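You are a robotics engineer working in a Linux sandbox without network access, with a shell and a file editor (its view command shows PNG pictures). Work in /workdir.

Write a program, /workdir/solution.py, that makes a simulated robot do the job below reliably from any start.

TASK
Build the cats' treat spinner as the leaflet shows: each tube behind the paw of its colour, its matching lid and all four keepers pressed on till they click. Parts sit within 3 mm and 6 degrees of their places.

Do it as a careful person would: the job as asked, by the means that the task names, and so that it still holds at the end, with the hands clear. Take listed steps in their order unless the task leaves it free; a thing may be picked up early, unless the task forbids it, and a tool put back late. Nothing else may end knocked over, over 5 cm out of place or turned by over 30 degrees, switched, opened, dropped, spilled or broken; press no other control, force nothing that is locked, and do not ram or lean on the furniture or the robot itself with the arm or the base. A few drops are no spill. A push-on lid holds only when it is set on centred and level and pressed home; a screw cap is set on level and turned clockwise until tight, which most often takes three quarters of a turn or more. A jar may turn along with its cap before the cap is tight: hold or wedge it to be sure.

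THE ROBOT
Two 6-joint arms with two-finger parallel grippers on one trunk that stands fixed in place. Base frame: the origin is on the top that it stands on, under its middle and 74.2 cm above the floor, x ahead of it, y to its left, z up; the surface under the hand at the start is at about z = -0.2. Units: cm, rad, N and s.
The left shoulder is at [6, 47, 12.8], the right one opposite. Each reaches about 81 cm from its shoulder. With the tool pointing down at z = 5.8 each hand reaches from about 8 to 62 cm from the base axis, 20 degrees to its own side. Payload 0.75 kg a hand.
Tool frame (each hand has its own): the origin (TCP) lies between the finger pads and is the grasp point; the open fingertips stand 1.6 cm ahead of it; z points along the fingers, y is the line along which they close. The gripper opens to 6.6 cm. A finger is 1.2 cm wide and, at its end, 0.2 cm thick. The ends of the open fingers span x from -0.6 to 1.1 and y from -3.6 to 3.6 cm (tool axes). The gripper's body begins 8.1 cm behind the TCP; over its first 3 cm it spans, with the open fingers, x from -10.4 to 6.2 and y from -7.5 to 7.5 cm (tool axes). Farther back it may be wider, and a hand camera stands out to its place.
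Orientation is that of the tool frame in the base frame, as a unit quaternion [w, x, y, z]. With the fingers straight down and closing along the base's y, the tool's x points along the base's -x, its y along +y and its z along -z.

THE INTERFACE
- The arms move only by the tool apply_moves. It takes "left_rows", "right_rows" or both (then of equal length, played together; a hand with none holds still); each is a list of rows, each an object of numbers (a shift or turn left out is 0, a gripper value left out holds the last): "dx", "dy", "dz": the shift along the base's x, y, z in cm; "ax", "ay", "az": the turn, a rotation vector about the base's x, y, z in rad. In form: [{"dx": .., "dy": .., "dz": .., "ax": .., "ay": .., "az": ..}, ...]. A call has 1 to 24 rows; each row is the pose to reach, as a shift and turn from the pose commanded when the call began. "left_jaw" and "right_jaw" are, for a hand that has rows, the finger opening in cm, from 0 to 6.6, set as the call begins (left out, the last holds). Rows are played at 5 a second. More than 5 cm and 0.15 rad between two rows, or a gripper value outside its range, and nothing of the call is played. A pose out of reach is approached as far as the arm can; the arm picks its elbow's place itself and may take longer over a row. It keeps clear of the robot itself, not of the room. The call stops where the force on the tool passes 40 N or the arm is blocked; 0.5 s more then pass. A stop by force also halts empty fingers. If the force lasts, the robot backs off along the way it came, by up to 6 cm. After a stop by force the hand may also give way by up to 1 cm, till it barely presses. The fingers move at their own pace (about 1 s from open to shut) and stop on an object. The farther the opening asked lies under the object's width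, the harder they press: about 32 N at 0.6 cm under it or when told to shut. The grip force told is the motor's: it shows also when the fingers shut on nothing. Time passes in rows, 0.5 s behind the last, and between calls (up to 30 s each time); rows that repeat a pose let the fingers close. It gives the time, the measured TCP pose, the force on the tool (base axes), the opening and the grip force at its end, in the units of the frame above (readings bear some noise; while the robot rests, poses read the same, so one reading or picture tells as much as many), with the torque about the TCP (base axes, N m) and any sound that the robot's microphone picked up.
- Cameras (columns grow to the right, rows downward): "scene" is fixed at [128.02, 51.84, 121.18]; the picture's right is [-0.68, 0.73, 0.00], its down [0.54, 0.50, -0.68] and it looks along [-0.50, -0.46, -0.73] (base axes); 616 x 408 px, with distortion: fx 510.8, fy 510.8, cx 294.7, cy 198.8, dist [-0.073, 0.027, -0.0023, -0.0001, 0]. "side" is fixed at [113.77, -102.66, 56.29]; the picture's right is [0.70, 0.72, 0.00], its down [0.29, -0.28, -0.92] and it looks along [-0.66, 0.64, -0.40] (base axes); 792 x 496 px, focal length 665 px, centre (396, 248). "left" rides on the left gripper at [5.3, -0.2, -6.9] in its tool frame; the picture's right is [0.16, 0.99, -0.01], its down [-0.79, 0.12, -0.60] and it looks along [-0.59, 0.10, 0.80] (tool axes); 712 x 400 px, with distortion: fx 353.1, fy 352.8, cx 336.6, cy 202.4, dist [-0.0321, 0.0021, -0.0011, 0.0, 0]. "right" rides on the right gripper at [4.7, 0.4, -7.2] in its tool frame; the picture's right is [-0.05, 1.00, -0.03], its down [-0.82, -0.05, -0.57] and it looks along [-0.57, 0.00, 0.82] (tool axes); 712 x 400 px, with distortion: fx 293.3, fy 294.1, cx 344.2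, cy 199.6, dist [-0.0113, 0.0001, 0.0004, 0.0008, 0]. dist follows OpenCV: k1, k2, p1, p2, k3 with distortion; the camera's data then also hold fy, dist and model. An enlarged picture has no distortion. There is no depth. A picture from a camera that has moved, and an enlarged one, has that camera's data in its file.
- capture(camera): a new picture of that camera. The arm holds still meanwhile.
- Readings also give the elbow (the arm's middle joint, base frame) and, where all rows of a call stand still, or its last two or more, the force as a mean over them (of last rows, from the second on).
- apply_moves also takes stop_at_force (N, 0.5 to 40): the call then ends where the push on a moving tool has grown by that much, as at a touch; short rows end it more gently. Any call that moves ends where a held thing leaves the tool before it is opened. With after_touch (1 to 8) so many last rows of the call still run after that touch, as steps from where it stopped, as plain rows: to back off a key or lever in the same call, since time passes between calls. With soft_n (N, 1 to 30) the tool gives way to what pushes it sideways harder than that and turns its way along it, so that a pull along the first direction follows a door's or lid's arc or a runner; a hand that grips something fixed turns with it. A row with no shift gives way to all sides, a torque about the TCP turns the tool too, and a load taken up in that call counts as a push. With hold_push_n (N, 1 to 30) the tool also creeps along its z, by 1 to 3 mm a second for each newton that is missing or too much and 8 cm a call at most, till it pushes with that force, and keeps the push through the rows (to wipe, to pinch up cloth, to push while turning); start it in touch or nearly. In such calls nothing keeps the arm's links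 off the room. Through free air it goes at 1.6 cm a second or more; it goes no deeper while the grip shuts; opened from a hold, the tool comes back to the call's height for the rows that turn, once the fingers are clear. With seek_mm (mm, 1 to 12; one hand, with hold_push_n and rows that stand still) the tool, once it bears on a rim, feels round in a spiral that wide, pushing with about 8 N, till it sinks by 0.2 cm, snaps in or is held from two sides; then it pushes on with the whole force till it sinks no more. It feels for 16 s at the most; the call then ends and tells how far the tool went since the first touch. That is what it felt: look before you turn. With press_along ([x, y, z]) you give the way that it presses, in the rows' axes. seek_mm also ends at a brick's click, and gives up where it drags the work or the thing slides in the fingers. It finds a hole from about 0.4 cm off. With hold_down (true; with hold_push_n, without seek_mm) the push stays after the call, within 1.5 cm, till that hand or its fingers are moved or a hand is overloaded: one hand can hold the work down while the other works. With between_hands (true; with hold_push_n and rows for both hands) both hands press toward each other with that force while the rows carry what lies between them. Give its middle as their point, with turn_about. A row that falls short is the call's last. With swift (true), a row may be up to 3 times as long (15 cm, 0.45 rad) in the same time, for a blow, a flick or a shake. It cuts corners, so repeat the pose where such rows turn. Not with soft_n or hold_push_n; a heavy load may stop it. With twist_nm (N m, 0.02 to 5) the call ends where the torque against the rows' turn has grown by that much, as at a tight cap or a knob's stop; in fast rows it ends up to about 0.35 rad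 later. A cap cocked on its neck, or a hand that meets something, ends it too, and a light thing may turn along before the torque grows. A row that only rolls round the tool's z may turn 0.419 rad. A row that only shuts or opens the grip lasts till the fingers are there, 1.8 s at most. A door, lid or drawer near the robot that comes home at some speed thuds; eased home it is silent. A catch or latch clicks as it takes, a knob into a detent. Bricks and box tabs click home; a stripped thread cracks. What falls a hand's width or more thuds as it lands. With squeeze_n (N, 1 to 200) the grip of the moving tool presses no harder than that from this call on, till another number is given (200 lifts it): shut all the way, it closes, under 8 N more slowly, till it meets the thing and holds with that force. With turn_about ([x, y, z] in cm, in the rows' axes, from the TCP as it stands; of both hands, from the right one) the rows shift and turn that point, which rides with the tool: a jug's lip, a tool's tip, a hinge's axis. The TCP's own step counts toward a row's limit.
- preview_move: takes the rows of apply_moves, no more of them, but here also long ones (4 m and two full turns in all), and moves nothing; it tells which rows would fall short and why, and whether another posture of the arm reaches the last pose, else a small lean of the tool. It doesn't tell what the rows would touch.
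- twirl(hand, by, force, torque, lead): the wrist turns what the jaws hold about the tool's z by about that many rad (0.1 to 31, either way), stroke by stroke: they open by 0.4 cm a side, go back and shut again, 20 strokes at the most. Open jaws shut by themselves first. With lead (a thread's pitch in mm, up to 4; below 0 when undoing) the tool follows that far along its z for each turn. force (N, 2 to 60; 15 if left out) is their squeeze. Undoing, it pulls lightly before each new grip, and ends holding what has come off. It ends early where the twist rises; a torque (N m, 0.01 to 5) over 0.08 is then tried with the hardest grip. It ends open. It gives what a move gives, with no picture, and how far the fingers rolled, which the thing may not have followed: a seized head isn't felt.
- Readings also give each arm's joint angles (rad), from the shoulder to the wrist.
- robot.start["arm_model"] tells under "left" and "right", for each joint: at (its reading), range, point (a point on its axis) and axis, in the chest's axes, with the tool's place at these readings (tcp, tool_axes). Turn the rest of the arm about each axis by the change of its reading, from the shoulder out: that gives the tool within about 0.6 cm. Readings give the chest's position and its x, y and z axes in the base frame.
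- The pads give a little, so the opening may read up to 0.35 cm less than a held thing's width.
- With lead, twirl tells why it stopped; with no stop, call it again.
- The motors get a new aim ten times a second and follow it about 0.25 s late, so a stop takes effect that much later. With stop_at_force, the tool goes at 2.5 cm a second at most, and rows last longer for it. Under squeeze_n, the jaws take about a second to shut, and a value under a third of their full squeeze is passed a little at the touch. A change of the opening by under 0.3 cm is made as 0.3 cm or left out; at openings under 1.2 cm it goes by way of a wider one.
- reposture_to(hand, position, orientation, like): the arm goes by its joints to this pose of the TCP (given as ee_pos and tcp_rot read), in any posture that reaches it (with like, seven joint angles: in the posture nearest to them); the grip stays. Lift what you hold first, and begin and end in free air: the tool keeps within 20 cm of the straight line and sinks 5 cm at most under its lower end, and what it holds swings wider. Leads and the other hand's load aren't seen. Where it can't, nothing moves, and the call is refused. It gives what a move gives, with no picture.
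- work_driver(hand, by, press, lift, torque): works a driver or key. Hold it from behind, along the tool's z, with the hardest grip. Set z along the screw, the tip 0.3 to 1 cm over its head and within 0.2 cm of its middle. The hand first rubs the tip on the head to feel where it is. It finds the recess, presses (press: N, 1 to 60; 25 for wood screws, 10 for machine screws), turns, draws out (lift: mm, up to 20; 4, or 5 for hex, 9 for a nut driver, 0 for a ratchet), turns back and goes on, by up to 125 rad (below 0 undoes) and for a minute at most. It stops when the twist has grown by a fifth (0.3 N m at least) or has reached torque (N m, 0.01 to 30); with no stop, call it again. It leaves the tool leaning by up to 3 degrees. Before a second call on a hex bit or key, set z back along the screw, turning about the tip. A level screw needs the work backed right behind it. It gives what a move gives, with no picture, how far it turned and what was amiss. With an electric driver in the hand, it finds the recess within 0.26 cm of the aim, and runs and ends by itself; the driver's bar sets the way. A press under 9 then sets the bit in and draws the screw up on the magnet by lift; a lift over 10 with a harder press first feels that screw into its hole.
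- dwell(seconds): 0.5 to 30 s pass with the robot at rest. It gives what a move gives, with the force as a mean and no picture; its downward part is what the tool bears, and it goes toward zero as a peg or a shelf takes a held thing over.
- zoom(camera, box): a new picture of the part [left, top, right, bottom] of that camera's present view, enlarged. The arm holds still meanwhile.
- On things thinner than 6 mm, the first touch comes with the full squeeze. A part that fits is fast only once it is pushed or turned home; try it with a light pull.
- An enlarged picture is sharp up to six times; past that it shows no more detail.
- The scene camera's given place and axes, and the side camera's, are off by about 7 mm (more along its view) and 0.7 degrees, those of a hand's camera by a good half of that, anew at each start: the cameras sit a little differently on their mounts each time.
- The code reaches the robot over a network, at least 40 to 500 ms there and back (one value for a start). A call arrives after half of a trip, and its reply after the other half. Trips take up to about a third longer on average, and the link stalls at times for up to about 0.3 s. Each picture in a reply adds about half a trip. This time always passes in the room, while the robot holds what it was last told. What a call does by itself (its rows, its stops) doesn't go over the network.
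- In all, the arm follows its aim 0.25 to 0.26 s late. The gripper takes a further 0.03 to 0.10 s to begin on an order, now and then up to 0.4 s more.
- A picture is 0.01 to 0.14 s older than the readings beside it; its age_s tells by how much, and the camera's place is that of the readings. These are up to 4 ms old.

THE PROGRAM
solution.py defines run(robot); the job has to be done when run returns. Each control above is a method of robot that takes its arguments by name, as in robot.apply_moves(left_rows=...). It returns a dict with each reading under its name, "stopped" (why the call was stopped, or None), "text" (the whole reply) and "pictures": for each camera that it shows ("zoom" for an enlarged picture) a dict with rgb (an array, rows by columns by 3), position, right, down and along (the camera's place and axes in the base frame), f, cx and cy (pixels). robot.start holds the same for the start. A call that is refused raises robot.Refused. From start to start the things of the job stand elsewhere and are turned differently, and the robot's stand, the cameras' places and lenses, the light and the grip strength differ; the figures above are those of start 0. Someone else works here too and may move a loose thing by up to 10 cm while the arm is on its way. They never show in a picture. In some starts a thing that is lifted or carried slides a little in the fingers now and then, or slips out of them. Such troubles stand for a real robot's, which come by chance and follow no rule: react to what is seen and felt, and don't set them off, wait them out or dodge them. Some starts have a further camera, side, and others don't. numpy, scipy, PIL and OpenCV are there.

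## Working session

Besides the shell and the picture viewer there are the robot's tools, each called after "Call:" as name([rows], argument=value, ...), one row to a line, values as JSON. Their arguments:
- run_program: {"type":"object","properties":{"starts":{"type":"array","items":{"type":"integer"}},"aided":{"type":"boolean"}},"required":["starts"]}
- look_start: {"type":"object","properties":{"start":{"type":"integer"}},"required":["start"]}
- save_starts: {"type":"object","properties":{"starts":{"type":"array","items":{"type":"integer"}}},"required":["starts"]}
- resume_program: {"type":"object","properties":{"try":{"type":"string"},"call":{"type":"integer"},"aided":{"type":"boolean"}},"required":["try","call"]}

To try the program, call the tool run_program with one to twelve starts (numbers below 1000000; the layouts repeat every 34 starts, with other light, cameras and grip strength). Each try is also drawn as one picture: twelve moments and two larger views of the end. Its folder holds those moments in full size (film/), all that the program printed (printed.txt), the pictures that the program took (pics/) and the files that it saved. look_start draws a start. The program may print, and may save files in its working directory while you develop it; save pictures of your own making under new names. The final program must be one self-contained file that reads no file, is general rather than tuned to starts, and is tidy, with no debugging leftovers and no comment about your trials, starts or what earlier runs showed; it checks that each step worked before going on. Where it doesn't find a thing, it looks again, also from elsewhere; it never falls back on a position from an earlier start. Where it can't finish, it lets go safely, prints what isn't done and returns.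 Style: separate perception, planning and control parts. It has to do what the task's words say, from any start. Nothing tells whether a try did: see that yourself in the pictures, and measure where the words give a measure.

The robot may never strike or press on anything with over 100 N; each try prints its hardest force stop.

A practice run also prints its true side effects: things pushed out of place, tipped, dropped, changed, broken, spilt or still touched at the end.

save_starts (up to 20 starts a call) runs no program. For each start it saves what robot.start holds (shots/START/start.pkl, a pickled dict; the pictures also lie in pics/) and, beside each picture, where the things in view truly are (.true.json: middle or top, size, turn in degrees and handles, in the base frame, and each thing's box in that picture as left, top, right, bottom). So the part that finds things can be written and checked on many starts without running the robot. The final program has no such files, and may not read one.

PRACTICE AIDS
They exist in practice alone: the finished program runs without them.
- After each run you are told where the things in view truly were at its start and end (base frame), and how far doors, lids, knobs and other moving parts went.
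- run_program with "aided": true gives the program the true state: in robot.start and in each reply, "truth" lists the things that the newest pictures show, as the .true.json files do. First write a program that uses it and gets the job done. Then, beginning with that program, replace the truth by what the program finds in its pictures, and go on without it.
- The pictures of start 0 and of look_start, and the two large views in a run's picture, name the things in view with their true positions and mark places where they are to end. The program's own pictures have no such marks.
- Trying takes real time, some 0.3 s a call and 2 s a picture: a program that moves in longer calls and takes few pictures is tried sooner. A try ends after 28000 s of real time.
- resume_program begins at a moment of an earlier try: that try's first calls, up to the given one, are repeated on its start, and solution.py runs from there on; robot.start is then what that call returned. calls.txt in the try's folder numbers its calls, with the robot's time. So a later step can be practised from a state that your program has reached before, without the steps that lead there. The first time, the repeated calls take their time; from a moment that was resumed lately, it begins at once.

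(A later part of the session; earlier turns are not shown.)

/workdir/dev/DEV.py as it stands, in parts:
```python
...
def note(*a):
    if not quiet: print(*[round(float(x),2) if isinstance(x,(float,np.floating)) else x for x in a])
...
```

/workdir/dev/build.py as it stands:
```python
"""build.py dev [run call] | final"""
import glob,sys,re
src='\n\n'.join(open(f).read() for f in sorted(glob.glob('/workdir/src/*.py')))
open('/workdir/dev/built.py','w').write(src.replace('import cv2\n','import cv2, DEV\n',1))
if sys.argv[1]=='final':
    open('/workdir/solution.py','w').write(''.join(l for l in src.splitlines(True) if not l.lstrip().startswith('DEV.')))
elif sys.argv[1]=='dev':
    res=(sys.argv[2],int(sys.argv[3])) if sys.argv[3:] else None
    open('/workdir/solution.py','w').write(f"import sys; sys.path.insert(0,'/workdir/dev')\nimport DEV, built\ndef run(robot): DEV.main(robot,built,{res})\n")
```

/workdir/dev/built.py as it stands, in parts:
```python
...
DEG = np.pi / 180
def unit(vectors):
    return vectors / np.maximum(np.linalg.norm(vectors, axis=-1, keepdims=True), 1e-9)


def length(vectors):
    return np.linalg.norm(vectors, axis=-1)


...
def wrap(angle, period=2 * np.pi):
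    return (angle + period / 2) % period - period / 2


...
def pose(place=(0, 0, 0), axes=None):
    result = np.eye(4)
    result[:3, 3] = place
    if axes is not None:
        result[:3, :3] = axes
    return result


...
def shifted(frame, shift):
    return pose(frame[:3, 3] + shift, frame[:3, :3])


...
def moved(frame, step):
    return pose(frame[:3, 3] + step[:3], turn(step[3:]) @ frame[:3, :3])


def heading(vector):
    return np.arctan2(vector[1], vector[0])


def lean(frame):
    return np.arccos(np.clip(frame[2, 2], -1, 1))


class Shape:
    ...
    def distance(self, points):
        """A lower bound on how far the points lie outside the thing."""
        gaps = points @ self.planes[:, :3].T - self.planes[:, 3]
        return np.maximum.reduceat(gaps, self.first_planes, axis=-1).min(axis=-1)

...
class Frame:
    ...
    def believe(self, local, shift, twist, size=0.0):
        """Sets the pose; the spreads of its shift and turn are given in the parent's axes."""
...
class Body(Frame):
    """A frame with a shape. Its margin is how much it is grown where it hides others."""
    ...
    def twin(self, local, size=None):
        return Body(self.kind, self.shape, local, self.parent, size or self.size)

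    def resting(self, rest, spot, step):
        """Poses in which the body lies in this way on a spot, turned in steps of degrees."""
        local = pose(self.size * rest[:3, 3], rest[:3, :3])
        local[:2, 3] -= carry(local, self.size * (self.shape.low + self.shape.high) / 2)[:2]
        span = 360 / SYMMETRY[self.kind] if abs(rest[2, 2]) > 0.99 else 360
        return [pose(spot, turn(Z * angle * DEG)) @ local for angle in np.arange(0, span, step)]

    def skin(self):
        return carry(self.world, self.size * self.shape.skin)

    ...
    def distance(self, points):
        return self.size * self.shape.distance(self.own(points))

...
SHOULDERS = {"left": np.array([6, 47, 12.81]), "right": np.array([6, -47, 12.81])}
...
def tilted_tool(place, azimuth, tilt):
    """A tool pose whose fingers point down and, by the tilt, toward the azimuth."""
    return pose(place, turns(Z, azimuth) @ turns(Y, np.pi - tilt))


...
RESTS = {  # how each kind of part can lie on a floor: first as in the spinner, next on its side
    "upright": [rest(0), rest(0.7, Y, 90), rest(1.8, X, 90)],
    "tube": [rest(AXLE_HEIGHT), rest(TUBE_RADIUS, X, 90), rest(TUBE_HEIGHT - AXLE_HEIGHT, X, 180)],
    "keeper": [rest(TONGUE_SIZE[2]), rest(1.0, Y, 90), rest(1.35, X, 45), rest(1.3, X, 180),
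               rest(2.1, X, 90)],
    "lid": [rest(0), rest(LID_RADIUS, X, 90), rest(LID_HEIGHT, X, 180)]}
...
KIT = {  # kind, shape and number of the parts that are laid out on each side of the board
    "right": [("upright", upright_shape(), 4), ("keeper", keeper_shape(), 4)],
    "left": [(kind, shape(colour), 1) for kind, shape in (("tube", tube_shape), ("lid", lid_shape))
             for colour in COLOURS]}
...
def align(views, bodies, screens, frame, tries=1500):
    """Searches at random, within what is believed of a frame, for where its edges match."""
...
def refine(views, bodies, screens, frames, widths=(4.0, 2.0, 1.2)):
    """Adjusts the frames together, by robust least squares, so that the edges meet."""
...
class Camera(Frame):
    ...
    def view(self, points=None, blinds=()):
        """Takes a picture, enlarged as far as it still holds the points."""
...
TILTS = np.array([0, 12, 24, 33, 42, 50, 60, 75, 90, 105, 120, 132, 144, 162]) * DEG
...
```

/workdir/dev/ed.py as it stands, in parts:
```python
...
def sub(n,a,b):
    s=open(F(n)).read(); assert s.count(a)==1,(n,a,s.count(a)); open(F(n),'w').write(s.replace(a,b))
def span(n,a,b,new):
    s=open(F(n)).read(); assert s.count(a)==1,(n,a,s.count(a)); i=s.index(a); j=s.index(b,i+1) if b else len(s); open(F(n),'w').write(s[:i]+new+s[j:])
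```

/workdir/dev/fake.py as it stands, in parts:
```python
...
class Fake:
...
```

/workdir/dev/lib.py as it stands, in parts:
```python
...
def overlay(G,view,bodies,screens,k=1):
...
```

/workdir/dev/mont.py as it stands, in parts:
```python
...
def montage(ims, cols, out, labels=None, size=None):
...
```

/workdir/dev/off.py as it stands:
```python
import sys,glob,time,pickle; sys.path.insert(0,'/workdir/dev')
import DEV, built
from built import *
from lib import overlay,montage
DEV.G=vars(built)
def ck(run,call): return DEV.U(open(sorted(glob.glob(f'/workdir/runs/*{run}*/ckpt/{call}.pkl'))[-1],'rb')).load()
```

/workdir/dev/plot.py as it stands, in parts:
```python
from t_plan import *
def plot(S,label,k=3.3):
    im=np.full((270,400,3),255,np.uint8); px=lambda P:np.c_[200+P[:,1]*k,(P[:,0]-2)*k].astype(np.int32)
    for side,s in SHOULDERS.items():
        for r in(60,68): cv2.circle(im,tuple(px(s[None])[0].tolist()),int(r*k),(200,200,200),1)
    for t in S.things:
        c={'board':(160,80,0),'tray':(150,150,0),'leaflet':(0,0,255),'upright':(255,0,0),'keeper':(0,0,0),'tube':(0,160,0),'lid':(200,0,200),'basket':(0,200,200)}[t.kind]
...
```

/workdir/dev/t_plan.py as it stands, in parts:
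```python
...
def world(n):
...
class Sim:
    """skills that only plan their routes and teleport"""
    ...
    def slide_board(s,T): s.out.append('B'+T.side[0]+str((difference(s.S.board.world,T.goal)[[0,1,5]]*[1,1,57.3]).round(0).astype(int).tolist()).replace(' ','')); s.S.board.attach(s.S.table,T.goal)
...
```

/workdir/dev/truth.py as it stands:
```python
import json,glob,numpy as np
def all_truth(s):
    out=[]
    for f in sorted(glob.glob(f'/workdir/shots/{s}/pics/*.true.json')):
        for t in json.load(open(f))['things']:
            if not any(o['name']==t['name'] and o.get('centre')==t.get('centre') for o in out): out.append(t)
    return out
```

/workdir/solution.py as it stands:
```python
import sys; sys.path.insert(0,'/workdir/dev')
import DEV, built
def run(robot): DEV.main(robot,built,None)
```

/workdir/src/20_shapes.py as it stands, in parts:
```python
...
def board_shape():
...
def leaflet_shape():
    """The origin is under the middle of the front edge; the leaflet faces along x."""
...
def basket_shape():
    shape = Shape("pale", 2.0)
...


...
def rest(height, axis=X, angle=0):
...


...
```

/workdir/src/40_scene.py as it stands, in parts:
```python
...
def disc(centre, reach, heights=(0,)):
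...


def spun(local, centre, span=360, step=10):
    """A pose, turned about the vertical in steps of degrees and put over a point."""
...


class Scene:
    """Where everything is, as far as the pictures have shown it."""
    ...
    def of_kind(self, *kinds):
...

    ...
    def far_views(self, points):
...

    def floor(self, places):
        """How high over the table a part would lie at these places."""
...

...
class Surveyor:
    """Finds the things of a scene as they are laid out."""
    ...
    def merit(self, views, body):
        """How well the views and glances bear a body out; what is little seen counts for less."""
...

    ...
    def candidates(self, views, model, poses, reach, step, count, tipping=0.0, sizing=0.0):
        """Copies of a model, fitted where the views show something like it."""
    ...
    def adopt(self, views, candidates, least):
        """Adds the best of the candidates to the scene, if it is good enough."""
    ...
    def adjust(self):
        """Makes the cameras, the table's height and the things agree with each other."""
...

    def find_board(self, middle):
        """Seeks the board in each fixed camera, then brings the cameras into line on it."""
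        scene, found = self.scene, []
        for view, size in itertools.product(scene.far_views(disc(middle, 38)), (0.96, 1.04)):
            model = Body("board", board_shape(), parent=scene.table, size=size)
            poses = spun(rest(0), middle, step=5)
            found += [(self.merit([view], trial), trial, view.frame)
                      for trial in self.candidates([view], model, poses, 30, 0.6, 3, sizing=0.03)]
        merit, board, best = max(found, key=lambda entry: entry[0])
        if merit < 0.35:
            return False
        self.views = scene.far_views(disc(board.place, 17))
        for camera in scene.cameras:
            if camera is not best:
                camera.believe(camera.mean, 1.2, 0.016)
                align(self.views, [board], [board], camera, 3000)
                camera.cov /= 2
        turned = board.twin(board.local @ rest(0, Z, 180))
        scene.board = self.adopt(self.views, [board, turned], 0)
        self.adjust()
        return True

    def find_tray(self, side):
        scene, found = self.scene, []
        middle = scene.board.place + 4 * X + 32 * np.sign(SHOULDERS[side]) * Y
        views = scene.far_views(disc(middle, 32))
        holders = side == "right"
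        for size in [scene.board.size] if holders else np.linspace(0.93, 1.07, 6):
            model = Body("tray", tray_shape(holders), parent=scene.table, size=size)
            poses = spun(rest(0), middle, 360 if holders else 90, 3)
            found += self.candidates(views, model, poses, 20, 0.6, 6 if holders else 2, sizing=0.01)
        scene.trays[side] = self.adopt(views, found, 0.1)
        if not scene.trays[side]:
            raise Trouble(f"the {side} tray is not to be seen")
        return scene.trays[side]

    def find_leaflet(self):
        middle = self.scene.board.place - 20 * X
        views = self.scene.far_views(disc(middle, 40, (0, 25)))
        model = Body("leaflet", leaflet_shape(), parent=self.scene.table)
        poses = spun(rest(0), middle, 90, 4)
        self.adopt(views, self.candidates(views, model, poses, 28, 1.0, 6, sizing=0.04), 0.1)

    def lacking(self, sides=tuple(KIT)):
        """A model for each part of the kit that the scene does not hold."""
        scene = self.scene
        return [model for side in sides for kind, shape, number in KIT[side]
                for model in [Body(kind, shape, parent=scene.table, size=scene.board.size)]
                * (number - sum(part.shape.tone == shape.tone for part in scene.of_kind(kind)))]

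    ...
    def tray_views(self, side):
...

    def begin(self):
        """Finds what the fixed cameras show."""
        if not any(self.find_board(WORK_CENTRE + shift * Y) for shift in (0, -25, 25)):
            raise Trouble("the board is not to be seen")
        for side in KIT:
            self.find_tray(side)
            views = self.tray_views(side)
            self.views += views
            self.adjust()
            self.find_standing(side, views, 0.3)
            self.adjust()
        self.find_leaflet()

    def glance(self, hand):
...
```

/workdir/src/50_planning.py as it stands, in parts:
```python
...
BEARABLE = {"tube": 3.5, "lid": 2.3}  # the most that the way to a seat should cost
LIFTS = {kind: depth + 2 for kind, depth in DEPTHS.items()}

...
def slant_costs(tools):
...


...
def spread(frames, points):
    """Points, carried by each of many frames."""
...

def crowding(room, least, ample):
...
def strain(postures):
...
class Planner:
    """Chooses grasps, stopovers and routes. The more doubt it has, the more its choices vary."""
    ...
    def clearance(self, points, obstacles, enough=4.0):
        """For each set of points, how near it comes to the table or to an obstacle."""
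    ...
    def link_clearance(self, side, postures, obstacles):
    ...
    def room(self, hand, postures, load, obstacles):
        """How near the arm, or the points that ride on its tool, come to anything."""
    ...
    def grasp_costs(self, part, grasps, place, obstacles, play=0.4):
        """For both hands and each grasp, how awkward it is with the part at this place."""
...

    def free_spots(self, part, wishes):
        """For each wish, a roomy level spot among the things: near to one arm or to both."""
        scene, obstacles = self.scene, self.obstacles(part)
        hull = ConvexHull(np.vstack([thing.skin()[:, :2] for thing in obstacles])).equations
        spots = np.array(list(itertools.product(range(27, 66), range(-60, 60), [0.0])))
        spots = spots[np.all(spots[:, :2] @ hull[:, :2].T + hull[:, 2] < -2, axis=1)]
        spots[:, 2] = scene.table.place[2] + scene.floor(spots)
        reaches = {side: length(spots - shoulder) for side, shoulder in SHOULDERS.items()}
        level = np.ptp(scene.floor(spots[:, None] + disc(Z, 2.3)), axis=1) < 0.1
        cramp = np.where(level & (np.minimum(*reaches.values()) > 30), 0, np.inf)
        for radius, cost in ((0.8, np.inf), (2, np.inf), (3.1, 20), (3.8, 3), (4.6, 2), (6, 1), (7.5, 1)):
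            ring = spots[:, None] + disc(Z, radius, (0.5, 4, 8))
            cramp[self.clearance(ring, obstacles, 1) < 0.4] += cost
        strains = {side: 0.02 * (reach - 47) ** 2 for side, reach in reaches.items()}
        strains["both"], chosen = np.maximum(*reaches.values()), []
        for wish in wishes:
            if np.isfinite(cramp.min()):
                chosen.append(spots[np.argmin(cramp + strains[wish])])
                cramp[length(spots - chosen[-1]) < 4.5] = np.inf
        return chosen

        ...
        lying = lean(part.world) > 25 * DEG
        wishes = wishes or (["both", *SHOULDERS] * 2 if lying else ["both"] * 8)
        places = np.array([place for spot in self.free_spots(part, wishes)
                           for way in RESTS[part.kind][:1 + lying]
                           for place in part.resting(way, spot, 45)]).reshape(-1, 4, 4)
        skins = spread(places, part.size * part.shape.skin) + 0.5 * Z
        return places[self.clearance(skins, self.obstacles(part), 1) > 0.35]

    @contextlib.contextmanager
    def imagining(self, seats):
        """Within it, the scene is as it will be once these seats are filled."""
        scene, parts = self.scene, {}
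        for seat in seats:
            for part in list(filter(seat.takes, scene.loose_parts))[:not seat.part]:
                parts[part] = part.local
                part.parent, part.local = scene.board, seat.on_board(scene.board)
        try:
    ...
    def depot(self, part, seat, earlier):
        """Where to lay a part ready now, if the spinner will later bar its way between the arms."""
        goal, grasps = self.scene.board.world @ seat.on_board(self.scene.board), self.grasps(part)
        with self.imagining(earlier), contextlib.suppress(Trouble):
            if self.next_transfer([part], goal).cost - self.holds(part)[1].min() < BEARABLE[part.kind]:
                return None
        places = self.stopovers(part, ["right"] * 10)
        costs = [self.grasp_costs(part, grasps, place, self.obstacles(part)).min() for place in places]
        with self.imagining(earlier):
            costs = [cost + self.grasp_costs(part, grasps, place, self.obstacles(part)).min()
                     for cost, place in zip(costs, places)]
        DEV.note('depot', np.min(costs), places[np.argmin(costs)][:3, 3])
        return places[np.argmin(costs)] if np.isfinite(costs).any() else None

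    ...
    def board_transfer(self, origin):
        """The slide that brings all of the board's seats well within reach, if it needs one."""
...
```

View /workdir/view/a.png

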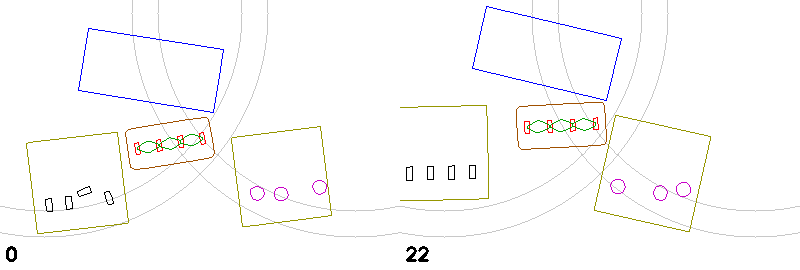

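```bash
cd /workdir/dev; cat ed.py; python3 - <<'E'
from ed import *
span(50,'    def free_spots(','    @contextlib.contextmanager','''    def reach_costs(self, hand, points, obstacles):
        """How awkward it is for a hand to bring its fingertips to each of many points."""
        azimuths, tilts = heading((points - SHOULDERS[hand.side]).T), TILTS[[0, 2, 3, 4, 5, 6]]
        tools = np.array([tilted_tool(point, azimuth, tilt)
                          for point, azimuth in zip(points, azimuths) for tilt in tilts])
        postures = hand.errors.postures(tools.reshape(-1, 4, 4))
        costs = strain(postures) + slant_costs(tools.reshape(-1, 4, 4))
        live = np.isfinite(costs)
        costs[live] += crowding(self.room(hand, postures[live], [-8 * Z], obstacles), 0.8, 3.0)
        return costs.reshape(-1, len(tilts)).min(axis=1)

    def free_spots(self, part, wishes, aside):
        """For each wish, a roomy level spot that these hands reach; aside, off the board."""
        scene, obstacles = self.scene, self.obstacles(part)
        hull = ConvexHull(np.vstack([thing.skin()[:, :2] for thing in obstacles])).equations
        spots = np.array(list(itertools.product(range(27, 66), range(-60, 60), [0.0])))
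        spots = spots[np.all(spots[:, :2] @ hull[:, :2].T + hull[:, 2] < -2, axis=1)]
        spots[:, 2] = scene.table.place[2] + scene.floor(spots)
        level = np.ptp(scene.floor(spots[:, None] + disc(Z, 2.3)), axis=1) < 0.1
        spots = spots[level & (scene.board.distance(spots) > (5 if aside else -np.inf))]
        cramp = np.zeros(len(spots))
        for radius, cost in CRAMPS:
            ring = spots[:, None] + disc(Z, radius, (0.5, 4, 8))
            cramp[self.clearance(ring, obstacles, 1) < 0.4] += cost
        spots, cramp, chosen = spots[np.isfinite(cramp)], cramp[np.isfinite(cramp)], []
        reaches = {side: self.reach_costs(hand, spots + part.shape.high[2] * Z, obstacles)
                   for side, hand in scene.hands.items()}
        for wish in wishes:
            costs = cramp + sum(reaches[side] for side in wish)
            if np.isfinite(costs).any():
                chosen.append(spots[costs.argmin()])
                cramp[length(spots - chosen[-1]) < 4.5] = np.inf
        return chosen

    def stopovers(self, part, wishes, aside=False):
        """Poses in which a part can be put down and taken anew."""
        ways = RESTS[part.kind][:1 + (lean(part.world) > 25 * DEG)]
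        places = np.array([place for spot in self.free_spots(part, wishes, aside) for way in ways
                           for place in part.resting(way, spot, 45)]).reshape(-1, 4, 4)
        skins = spread(places, part.size * part.shape.skin) + 0.5 * Z
        return places[self.clearance(skins, self.obstacles(part), 1) > 0.35]

''')
sub(50,'''spots + part.shape.high[2] * Z, obstacles)''','''spots + height * Z, obstacles)''')
sub(50,'''        reaches = {side: self.reach_costs''','''        height = max(np.ptp(part.shape.skin[:, 2]), 2)
        reaches = {side: self.reach_costs''')
sub(50,'''LIFTS = {kind''','''CRAMPS = ((0.8, np.inf), (2, np.inf), (3.1, 10), (3.8, 1.5), (4.6, 0.8), (6, 0.4), (8, 0.2),
          (11, 0.1))  # what it costs a spot that something stands this far from it
EITHER_HAND = [("left", "right")] * 4 + [("left",), ("right",)]
LIFTS = {kind''')
span(50,'''        places = self.stopovers(part, ["right"] * 10)''','''        DEV.note('depot\'''','''        places, costs = self.stopovers(part, [("right",)] * 8, aside=True), 0
        for filled in ([], earlier):
            with self.imagining(filled):
                costs += np.array([self.grasp_costs(part, grasps, place, self.obstacles(part))[1].min()
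                                   for place in places])
''')
sub(50,'''            places = self.stopovers(part)
''','''            places = self.stopovers(part, EITHER_HAND, aside=seat is None)
''')
span(50,'''                total += np.min([''','''        return total''','''                total += np.min([
                    (self.arm_costs(hand, tools, LIFTS[part.kind], self.obstacles(board))
                     + costs[np.isfinite(costs)]).min(axis=1, initial=12) + detours.get(side, 0)
                    for side, hand in self.scene.hands.items()], axis=0) ** 1.5
''')
sub(50,'''    def seat_strains(''','''    def arm_costs(self, hand, tools, lift, obstacles):
        """How awkward tool poses are for an arm's joints, and for its links among tall things."""
        costs = strain(hand.errors.postures(pose(lift * Z) @ tools))
        tall = [thing for thing in obstacles if thing.skin()[:, 2].max() > 16]
        live = np.isfinite(costs)
        for batch in np.array_split(np.argwhere(live), 1 + live.sum() // 3000):
            postures = hand.errors.postures(tools[tuple(batch.T)])
            costs[tuple(batch.T)] += crowding(self.link_clearance(hand.side, postures, tall), 1.2, 3.5)
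        return costs

    def seat_strains(''')
E
python3 build.py dev; cat > /tmp/t.py <<'E'
from t_plan import *
for n in map(int,sys.argv[1:]):
    S=world(n); P=Planner(S); K=Sim(S,P); t0=time.time(); a=P.seat_strains(S.board.world[None]); T=P.board_transfer(S.board.world); T and K.slide_board(T); print(n,a,P.seat_strains(S.board.world[None]),K.out,round(time.time()-t0))
E
cp /tmp/t.py t_b.py; python3 t_b.py $(seq 0 16) > /tmp/a.txt & python3 t_b.py $(seq 17 33) > /tmp/b.txt; wait; paste /tmp/a.txt /tmp/b.txt
```

```text
import glob
def F(n): return glob.glob(f'/workdir/src/{n}_*.py')[0]
def sub(n,a,b):
    s=open(F(n)).read(); assert s.count(a)==1,(n,a,s.count(a)); open(F(n),'w').write(s.replace(a,b))
def span(n,a,b,new):
    s=open(F(n)).read(); assert s.count(a)==1,(n,a,s.count(a)); i=s.index(a); j=s.index(b,i+1) if b else len(s); open(F(n),'w').write(s[:i]+new+s[j:])
0 [23.56] [3.74] ['Br[-8,0,0]'] 3	17 [6.18] [4.46] ['Br[-2,0,-18]'] 5
1 [128.47] [11.22] ['Bl[-4,3,-27]'] 2	18 [15.43] [5.87] ['Bl[-3,2,-9]'] 4
2 [10.13] [2.44] ['Br[-10,2,-18]'] 7	19 [8.2] [2.2] ['Br[-10,2,-54]'] 4
3 [11.7] [2.27] ['Br[-8,-4,-36]'] 4	20 [54.81] [3.04] ['Br[-9,-3,-54]'] 5
4 [17.86] [4.69] ['Br[-9,-1,54]'] 3	21 [9.13] [2.82] ['Br[-10,3,9]'] 4
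5 [9.38] [4.53] ['Br[-3,2,0]'] 5	22 [15.16] [6.36] ['Br[-12,-2,0]'] 9
6 [12.44] [1.13] ['Bl[-8,-4,45]'] 6	23 [9.08] [2.99] ['Br[-3,-1,9]'] 3
7 [13.81] [2.76] ['Br[-9,0,0]'] 3	24 [11.22] [2.66] ['Br[-10,5,-36]'] 6
8 [15.18] [3.17] ['Br[-9,0,0]'] 1	25 [8.57] [3.02] ['Br[-12,3,54]'] 7
9 [6.61] [2.23] ['Br[-12,6,54]'] 5	26 [19.55] [2.38] ['Br[-12,3,9]'] 6
10 [5.7] [3.25] ['Br[-3,3,-27]'] 9	27 [97.41] [5.47] ['Bl[-9,2,-54]'] 4
11 [71.97] [14.63] ['Bl[-4,2,-36]'] 2	28 [6.57] [3.55] ['Br[-4,0,9]'] 1
12 [17.36] [1.24] ['Bl[-12,0,0]'] 4	29 [18.97] [18.97] [] 7
13 [81.65] [81.65] [] 1	30 [10.94] [3.15] ['Br[-4,0,0]'] 2
14 [10.04] [0.78] ['Bl[-9,-2,-54]'] 8	31 [11.78] [2.46] ['Br[-12,3,-45]'] 6
15 [51.12] [7.68] ['Br[-2,-3,0]'] 4	32 [10.51] [5.42] ['Br[-4,0,0]'] 4
16 [7.46] [5.52] ['Br[-2,-2,0]'] 3	33 [49.75] [5.43] ['Bl[-2,-3,-27]'] 2
```

```bash
cd /workdir/dev; cat fake.py off.py lib.py; ls ../shots | wc -l; ls ../shots | tr '\n' ' '; python3 plot.py 1 11 13 27 29 15 20 33
```

```text
"""offline robot: zooms of the fixed cameras made from stored pictures"""
import pickle,cv2,numpy as np
from load import load
from truth import all_truth
class Fake:
    def __init__(s,n,shots=False,log=None):
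        if log: s.start=log[0]; s.zooms=log[1]; s.truth=all_truth(n%34)
        elif shots: s.start=pickle.load(open(f'/workdir/shots/{n}/start.pkl','rb')); s.zooms=[]; s.truth=all_truth(n)
        else:
            d=s.d=load(n); s.start=d['start']; s.zooms=[(v['cam'],v['pic']) for v in d['views'] if v['tag']=='survey']; s.truth=s.start['truth']
            import glob
            for c,p in s.start['pictures'].items():
                f=glob.glob(f'/workdir/runs/*start{n}/pics/000_{c}.png')+glob.glob(f'/workdir/shots/{n}/pics/000_{c}.png'); p['rgb']=cv2.imread(f[0])[...,::-1].copy() if f else np.full(p['rgb'],128,np.uint8)
    def zoom(s,camera,box):
        p=s.start['pictures'][camera]; h,w=p['rgb'].shape[:2]; k=w/(box[2]-box[0])
        f,cx,cy=p['f']*k,(p['cx']-box[0])*k,(p['cy']-box[1])*k
        x,y=np.meshgrid((np.arange(w)+.5-cx)/f,(np.arange(h)+.5-cy)/f); r=x*x+y*y; D=p.get('dist',[0,0]); g=1+D[0]*r+D[1]*r*r
        im=cv2.remap(p['rgb'],np.float32(x*g*p['f']+p['cx']-.5),np.float32(y*g*p.get('fy',p['f'])+p['cy']-.5),cv2.INTER_CUBIC)
        for c,q in sorted(s.zooms,key=lambda z:z[1]['f']):
            if c==camera: cv2.remap(q['rgb'],np.float32(x*q['f']+q['cx']-.5),np.float32(y*q['f']+q['cy']-.5),cv2.INTER_LINEAR,im,cv2.BORDER_TRANSPARENT)
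        return {'pictures':{'zoom':dict(rgb=im,f=f,cx=cx,cy=cy)}}
import sys,glob,time,pickle; sys.path.insert(0,'/workdir/dev')
import DEV, built
from built import *
from lib import overlay,montage
DEV.G=vars(built)
def ck(run,call): return DEV.U(open(sorted(glob.glob(f'/workdir/runs/*{run}*/ckpt/{call}.pkl'))[-1],'rb')).load()
import glob,sys,pickle,time
sys.path.insert(0,'/workdir/dev')
from mont import montage
from load import load
import numpy as np, cv2
cv2.setNumThreads(1)
np.set_printoptions(precision=2,suppress=True,linewidth=200)
def source(upto='99',skip=()):
    import DEV
    g={'__name__':'lib','DEV':DEV}; DEV.G=g
    for f in sorted(glob.glob('/workdir/src/*.py')):
        n=f.split('/')[-1][:2]
        if n<=upto and n not in skip: exec(compile(open(f).read(),f,'exec'),g)
    del g['__name__']
    return g
def overlay(G,view,bodies,screens,k=1):
    im=cv2.resize(np.clip(view.rgb,0,255).astype(np.uint8),None,fx=k,fy=k,interpolation=cv2.INTER_CUBIC)
    for t in G['trace_all']([view],bodies,screens):
        s=t.scan(6).support()
        for p,a,l,q in zip(t.pixels,t.along,t.span,s):
            p=(p+.5)*k-.5;d=a*min(l,14)*k*.3
            cv2.line(im,tuple(((p-d)*16).astype(int)),tuple(((p+d)*16).astype(int)),(0,255,0) if q>.35 else (255,0,255),1,cv2.LINE_AA,4)
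    return im
34
0 1 10 11 12 13 14 15 16 17 18 19 2 20 21 22 23 24 25 26 27 28 29 3 30 31 32 33 4 5 6 7 8 9 
```

View /workdir/view/a.png

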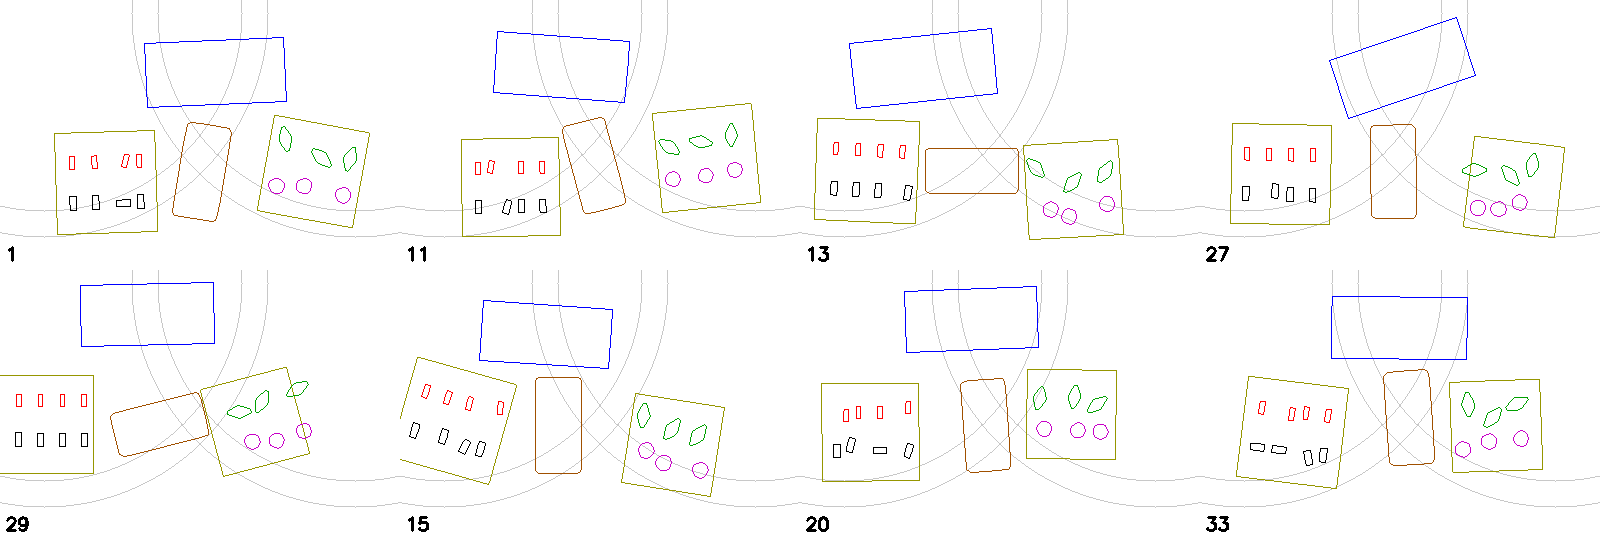

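```bash
cd /workdir/dev; cat load.py; ls ../data | head -80 | tr '\n' ' '; ls ../runs | tr '\n' ' '; du -sh ../runs; df -h /workdir | tail -1; ./x <<'E'
from fake import Fake
ims=[]
for n in (1,11,13,27):
    R=Fake(n,True); DEV.quiet=True; S=Scene(R); V=Surveyor(S); V.find_board(50*X); V.find_leaflet()
    for c in S.cameras:
        v=c.view(np.r_[disc(np.array([30,-15,0.]),40,(0,30))],S.limbs); ims.append(cv2.resize(overlay(DEV.G,v,S.things,S.things),(616,400)))
montage(ims,2,'../view/a.png')
E
```

```text
import pickle,cv2,numpy as np
def load(s):
    d=pickle.load(open(f'/workdir/data/s{s}.pkl','rb'))
    for v in d['views']: v['pic']['rgb']=cv2.imdecode(np.frombuffer(v['pic'].pop('png'),np.uint8),1)
    return d
armerr.pkl mounts.pkl s1015.pkl s107.pkl s2022.pkl s3.pkl s35.pkl s7.pkl v0.pkl v1.pkl v10.pkl v11.pkl v12.pkl v13.pkl v14.pkl v15.pkl v16.pkl v17.pkl v18.pkl v19.pkl v2.pkl v20.pkl v21.pkl v22.pkl v23.pkl v24.pkl v25.pkl v26.pkl v27.pkl v28.pkl v29.pkl v3.pkl v30.pkl v31.pkl v32.pkl v33.pkl v4.pkl v5.pkl v6.pkl v7.pkl v8.pkl v9.pkl w0.pkl w1.pkl w10.pkl w11.pkl w12.pkl w13.pkl w14.pkl w15.pkl w16.pkl w17.pkl w18.pkl w19.pkl w2.pkl w20.pkl w21.pkl w22.pkl w23.pkl w24.pkl w25.pkl w26.pkl w27.pkl w28.pkl w29.pkl w3.pkl w30.pkl w31.pkl w32.pkl w33.pkl w4.pkl w5.pkl w6.pkl w7.pkl w8.pkl w9.pkl 003_start0 004_start0 005_start0 006_start0 007_start1015 007_start107 007_start2022 007_start3 007_start35 007_start7 008_start0 009_start0 009_start3 010_start2022 011_start2022 012_start2022 013_start2022 014_start2022 015_start2022 016_start2022 017_start2022 018_start2022 019_start2022 020_start1001 020_start2022 021_start1001 021_start1002 021_start1003 021_start2022 022_start1001 022_start1002 023_start1001 11G	../runs
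/dev/vda        252G   13G   69G  16% /
```

View /workdir/view/a.png

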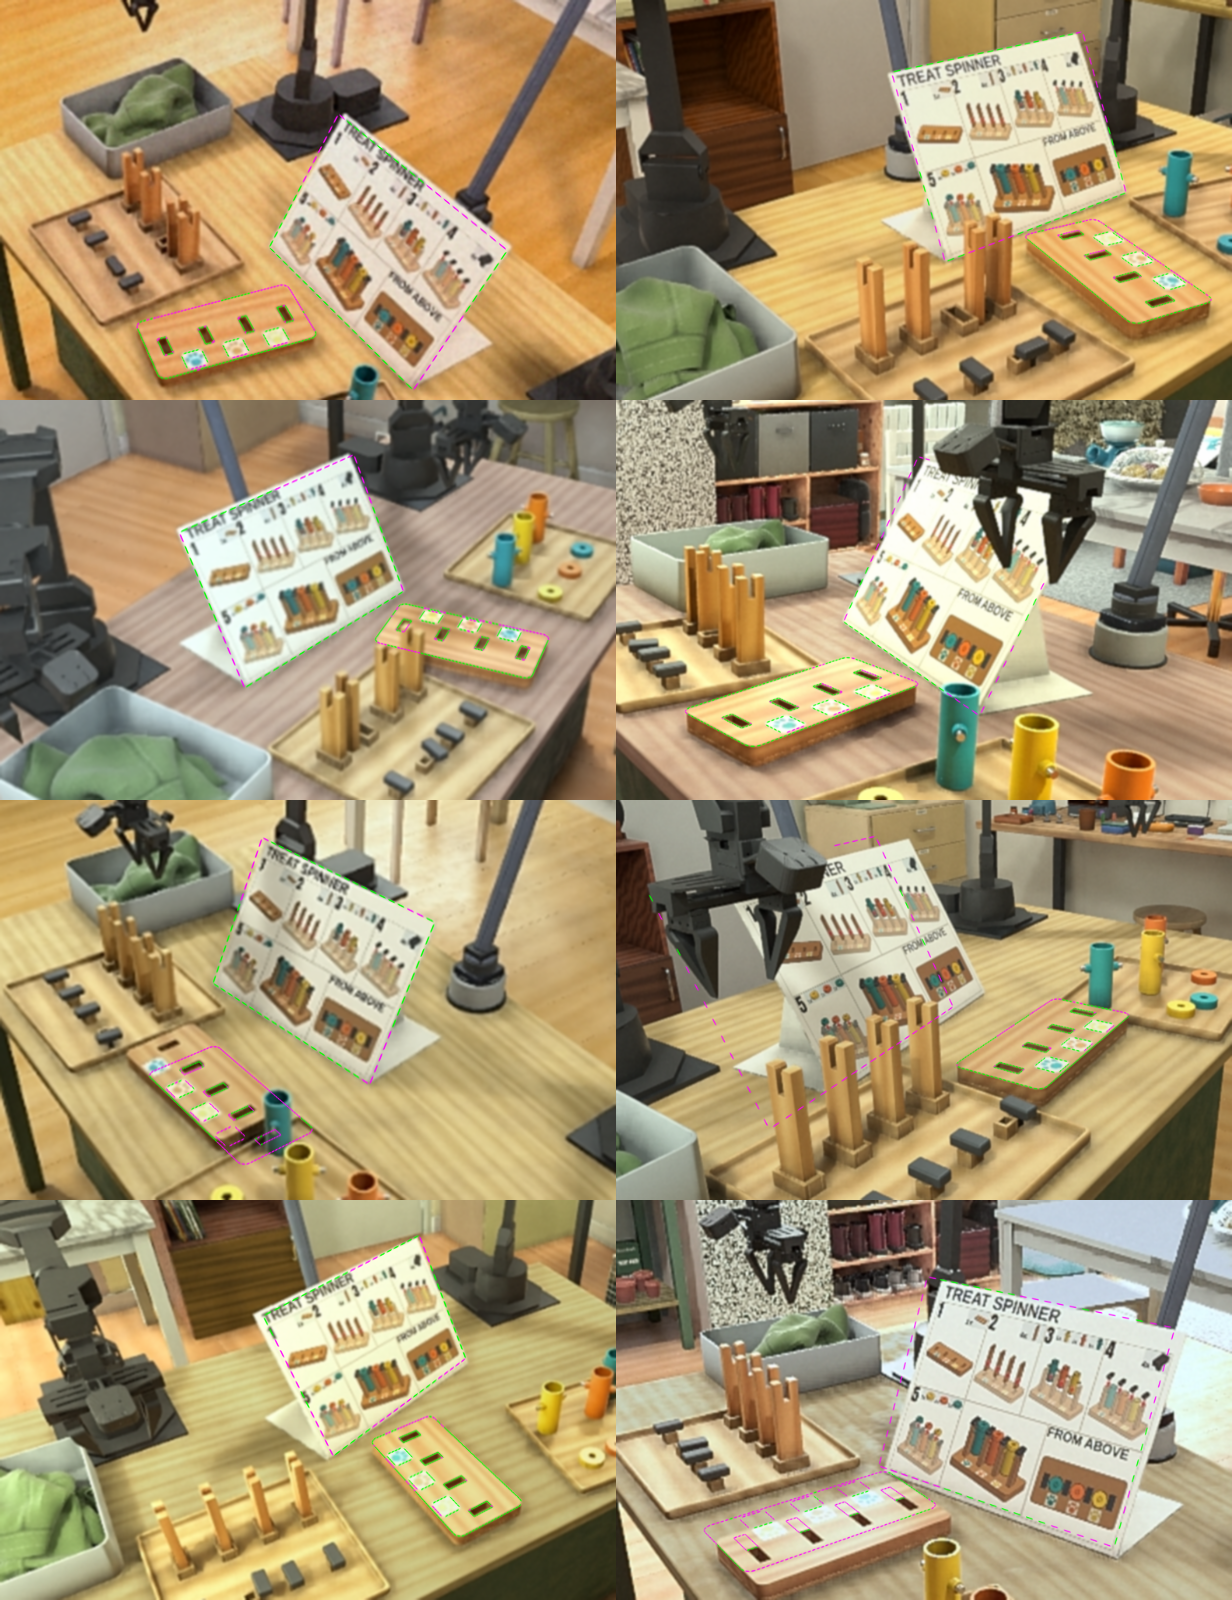

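```bash
cd /workdir/dev; python3 - <<'E'
from ed import *
span(40,'    def find_board(','    def find_tray(','''    def aim_camera(self, view, board, sightings):
        """Turns a camera so that the board falls on the likeliest of its sightings of it."""
        camera, trials = view.frame, []
        given, cov = camera.mean, camera.cov
        for sighting in [board, *sightings]:
            swing = np.cross(*unit(np.array([sighting.centre, board.centre]) - given[:3, 3]))
            camera.believe(moved(given, np.r_[0, 0, 0, swing]), 0.5, 0.004)
            camera.cov[2, 2] = 9
            align([view], [board], [board], camera)
            refine([view], [board], [board], [camera])
            trials.append((self.merit([view], board) - 30 * length(swing) ** 2, camera.local))
        merit, camera.local = max(trials, key=lambda trial: trial[0])
        camera.mean, camera.cov = given, cov
        return merit

    def find_board(self, middle):
        """Seeks the board in each fixed camera, then brings the cameras into line on it."""
        scene, sightings, merits = self.scene, [], {}
        for view in scene.far_views(disc(middle, 38)):
            sightings.append([])
            for size in (0.96, 1.04):
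                model = Body("board", board_shape(), parent=scene.table, size=size)
                poses = spun(rest(0), middle, step=5)
                sightings[-1] += self.candidates([view], model, poses, 30, 0.6, 3, sizing=0.03)
            merits |= {trial: self.merit([view], trial) for trial in sightings[-1]}
        board = max(merits, key=merits.get)
        if merits[board] < 0.35:
            return False
        self.views = scene.far_views(disc(board.place, 22))
        agreement = lambda body: sum(map(self.aim_camera, self.views, [body] * 2, sightings))
        scene.board = max([board, board.twin(board.local @ rest(0, Z, 180))], key=agreement)
        agreement(scene.board)
        scene.things.append(scene.board)
        self.adjust()
        return True

''')
span(40,'    def find_leaflet(','    def lacking(','''    def find_bystander(self, kind, shape, middle, span):
        """Seeks a big thing round a place; it may be turned within a span of degrees."""
        views = self.scene.far_views(disc(middle, 40, (0, shape.high[2])))
        model, poses = Body(kind, shape, parent=self.scene.table), spun(rest(0), middle, span, 4)
        self.adopt(views, self.candidates(views, model, poses, 28, 1.0, 6, sizing=0.04), 0.1)

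''')
sub(40,'''        self.find_leaflet()
''','''        self.find_bystander("leaflet", leaflet_shape(), self.scene.board.place - 20 * X, 90)
        self.find_bystander("basket", basket_shape(), self.scene.trays["right"].place - (15, 25, 0), 180)
''')
E
python3 build.py dev; cat > t_big.py <<'E'
from off import *; from fake import Fake
for n in map(int,sys.argv[1:]):
    R=Fake(n,n<34 and n not in (3,7)); DEV.quiet=True; S=Scene(R); V=Surveyor(S); t0=time.time()
    V.find_board(50*X); m=[round(V.merit([v],S.board),2) for v in V.views]
    for side in KIT: V.find_tray(side); V.views+=V.tray_views(side); V.adjust()
    V.find_bystander("leaflet", leaflet_shape(), S.board.place - 20 * X, 90)
    V.find_bystander("basket", basket_shape(), S.trays["right"].place - (15, 25, 0), 180)
    tb=[t for t in R.truth if t['name']=='spinner board'][0]; off=(tb['centre']-S.board.centre)*(1,1,0); sh=[t['centre'] for t in R.truth if 'shorts' in t['name']]
    vs=S.far_views(np.r_[disc(np.array([42,-25,0.]),55,(0,15))]); b=S.of_kind('basket')
    print(n,np.array(m),'off',off[:2].round(1),'yaw',round(wrap(heading(S.board.world[:,0])/DEG-tb['yaw'],360)),np.array([V.merit(S.far_views(disc(t.centre,28,(0,20))),t) for t in S.things[1:]]),b and ((b[0].place+off-sh[0])[:2].round(0) if sh else '?',round(b[0].size,2)),round(time.time()-t0),flush=True)
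    montage([cv2.resize(overlay(DEV.G,v,S.things,S.things),(616,400)) for v in vs],2,f'../view/b{n}.png')
    pickle.dump([(t.kind,shifted(t.local,off),t.size) for t in S.things[1:]],open(f'../data/v{n}.pkl','wb'))
E
python3 t_big.py $(seq 0 16) > /tmp/a.txt 2>&1 & python3 t_big.py $(seq 17 33) > /tmp/b.txt 2>&1; wait; cat /tmp/a.txt /tmp/b.txt | sed -E 's/array|np.float64//g; s/ +/ /g; s/ 0\./ ./g'
```

```text
0 [0.62 .65] off [0. .6] yaw 0 [0.4 .59 .28 .37] (([ 3., -1.]), (0.94)) 19
1 [0.43 .43] off [-1.8 .1] yaw 0 [0.39 .57 .41 .26] (([4., 3.]), (0.92)) 17
2 [0.48 .53] off [ . -0.8] yaw 1 [0.43 .64 .54 .33] ('?', (0.94)) 17
3 [0.9 .78] off [ .2 -0. ] yaw 0 [0.37 .61 .59 .3 ] ('?', (1.0)) 17
4 [0.53 .55] off [0. .3] yaw 0 [0.45 .52 .4 .32] ('?', (0.9)) 17
5 [0.45 .67] off [0.1 .3] yaw 1 [0.44 .56 .46 .22] ('?', (0.97)) 17
6 [0.42 .65] off [ .2 -0.3] yaw 0 [0.37 .61 .44 .36] (([2., 2.]), (0.92)) 17
7 [0.83 .77] off [ .5 -0.1] yaw 0 [0.4 .47 .48 .17] (([ 13., -22.]), (0.99)) 17
8 [0.48 .66] off [-0.1 .5] yaw 0 [0.41 .51 .37 .51] ('?', (0.94)) 16
9 [0.55 .62] off [-0.4 .3] yaw 0 [0.39 .47 .39 .4 ] ('?', (0.93)) 16
10 [0.49 .65] off [0.3 .4] yaw -1 [0.4 .51 .36 .33] ('?', (0.91)) 16
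11 [0.42 .58] off [0.6 .3] yaw 0 [0.35 .55 .45 .4 ] (([ 2., -1.]), (0.97)) 17
12 [0.32 .47] off [-3. -1.3] yaw -1 [0.34 .36 .42 .18] ('?', (1.01)) 16
13 [0.44 .64] off [-0.1 .5] yaw 0 [0.37 .63 .41 .15] ('?', (0.95)) 17
14 [0.55 .71] off [-0.1 .2] yaw 0 [0.42 .5 .47 .17] ('?', (1.0)) 17
15 [0.43 .42] off [-0.6 .1] yaw 0 [0.41 .6 .38 .25] ('?', (0.97)) 18
16 [0.52 .61] off [-0.2 -0.3] yaw 0 [0.44 .5 .46 .36] ('?', (0.9)) 17
17 [0.43 .6 ] off [-0.2 .5] yaw 0 [0.4 .56 .38 .15] ('?', (0.96)) 18
18 [0.46 .7 ] off [-0.6 -0.5] yaw 0 [0.47 .54 .4 .21] ('?', (0.97)) 17
19 [0.56 .51] off [0.6 .9] yaw 1 [0.42 .54 .48 .17] ('?', (0.98)) 17
20 [0.67 .6 ] off [ .1 -0.4] yaw 0 [0.43 .51 .39 .26] ('?', (1.02)) 16
21 [0.53 .48] off [-2. .5] yaw -1 [0.44 .65 .3 .35] ('?', (0.95)) 16
22 [0.42 .44] off [-0.7 1. ] yaw -1 [0.38 .59 .46 .16] ('?', (1.02)) 16
23 [0.47 .54] off [-1.1 -0.4] yaw 0 [0.43 .53 .33 .33] (([ 5., -6.]), (0.97)) 16
24 [0.45 .49] off [-0.1 2. ] yaw 1 [0.43 .51 .42 .44] ('?', (0.94)) 16
25 [0.44 .61] off [ . -0.3] yaw -1 [0.42 .58 .51 .25] ('?', (1.05)) 16
26 [0.32 .6 ] off [-1.2 -0. ] yaw 0 [0.49 .62 .49 .48] (([3., .]), (0.87)) 18
27 [0.62 .41] off [-0.1 -0.2] yaw 0 [0.46 .62 .4 .24] (([-1., -1.]), (1.01)) 16
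28 [0.4 .49] off [ .4 -1. ] yaw 0 [0.34 .67 .32 .21] ('?', (0.89)) 17
29 [0.61 .79] off [0.1 1.2] yaw 1 [0.42 .6 .36 .31] ('?', (0.98)) 16
30 [0.46 .46] off [-0.1 -0.3] yaw 0 [0.4 .64 .4 .3 ] (([ 1., -2.]), (1.0)) 18
31 [0.46 .37] off [-0.5 .3] yaw 0 [0.38 .6 .37 .34] (([3., .]), (0.94)) 16
32 [0.51 .73] off [-0.1 -0.3] yaw 0 [0.42 .45 .32 .21] ('?', (1.03)) 17
33 [0.52 .65] off [0.1 .8] yaw 0 [0.42 .55 .41 .28] ('?', (1.06)) 17
```

```bash
cd /workdir/dev; python3 - <<'E'
import cv2,numpy as np
ims=[]
for n in range(34):
    im=cv2.imread(f'../view/b{n}.png')[:,:616]; im=cv2.resize(im,(400,260),interpolation=cv2.INTER_AREA); cv2.putText(im,str(n),(5,250),0,.8,(0,0,255),2); ims.append(im)
cv2.imwrite('../view/a.png',np.vstack([np.hstack(ims[k:k+4]) for k in range(2,22,4)]))
E
```

```text
(no output)
```

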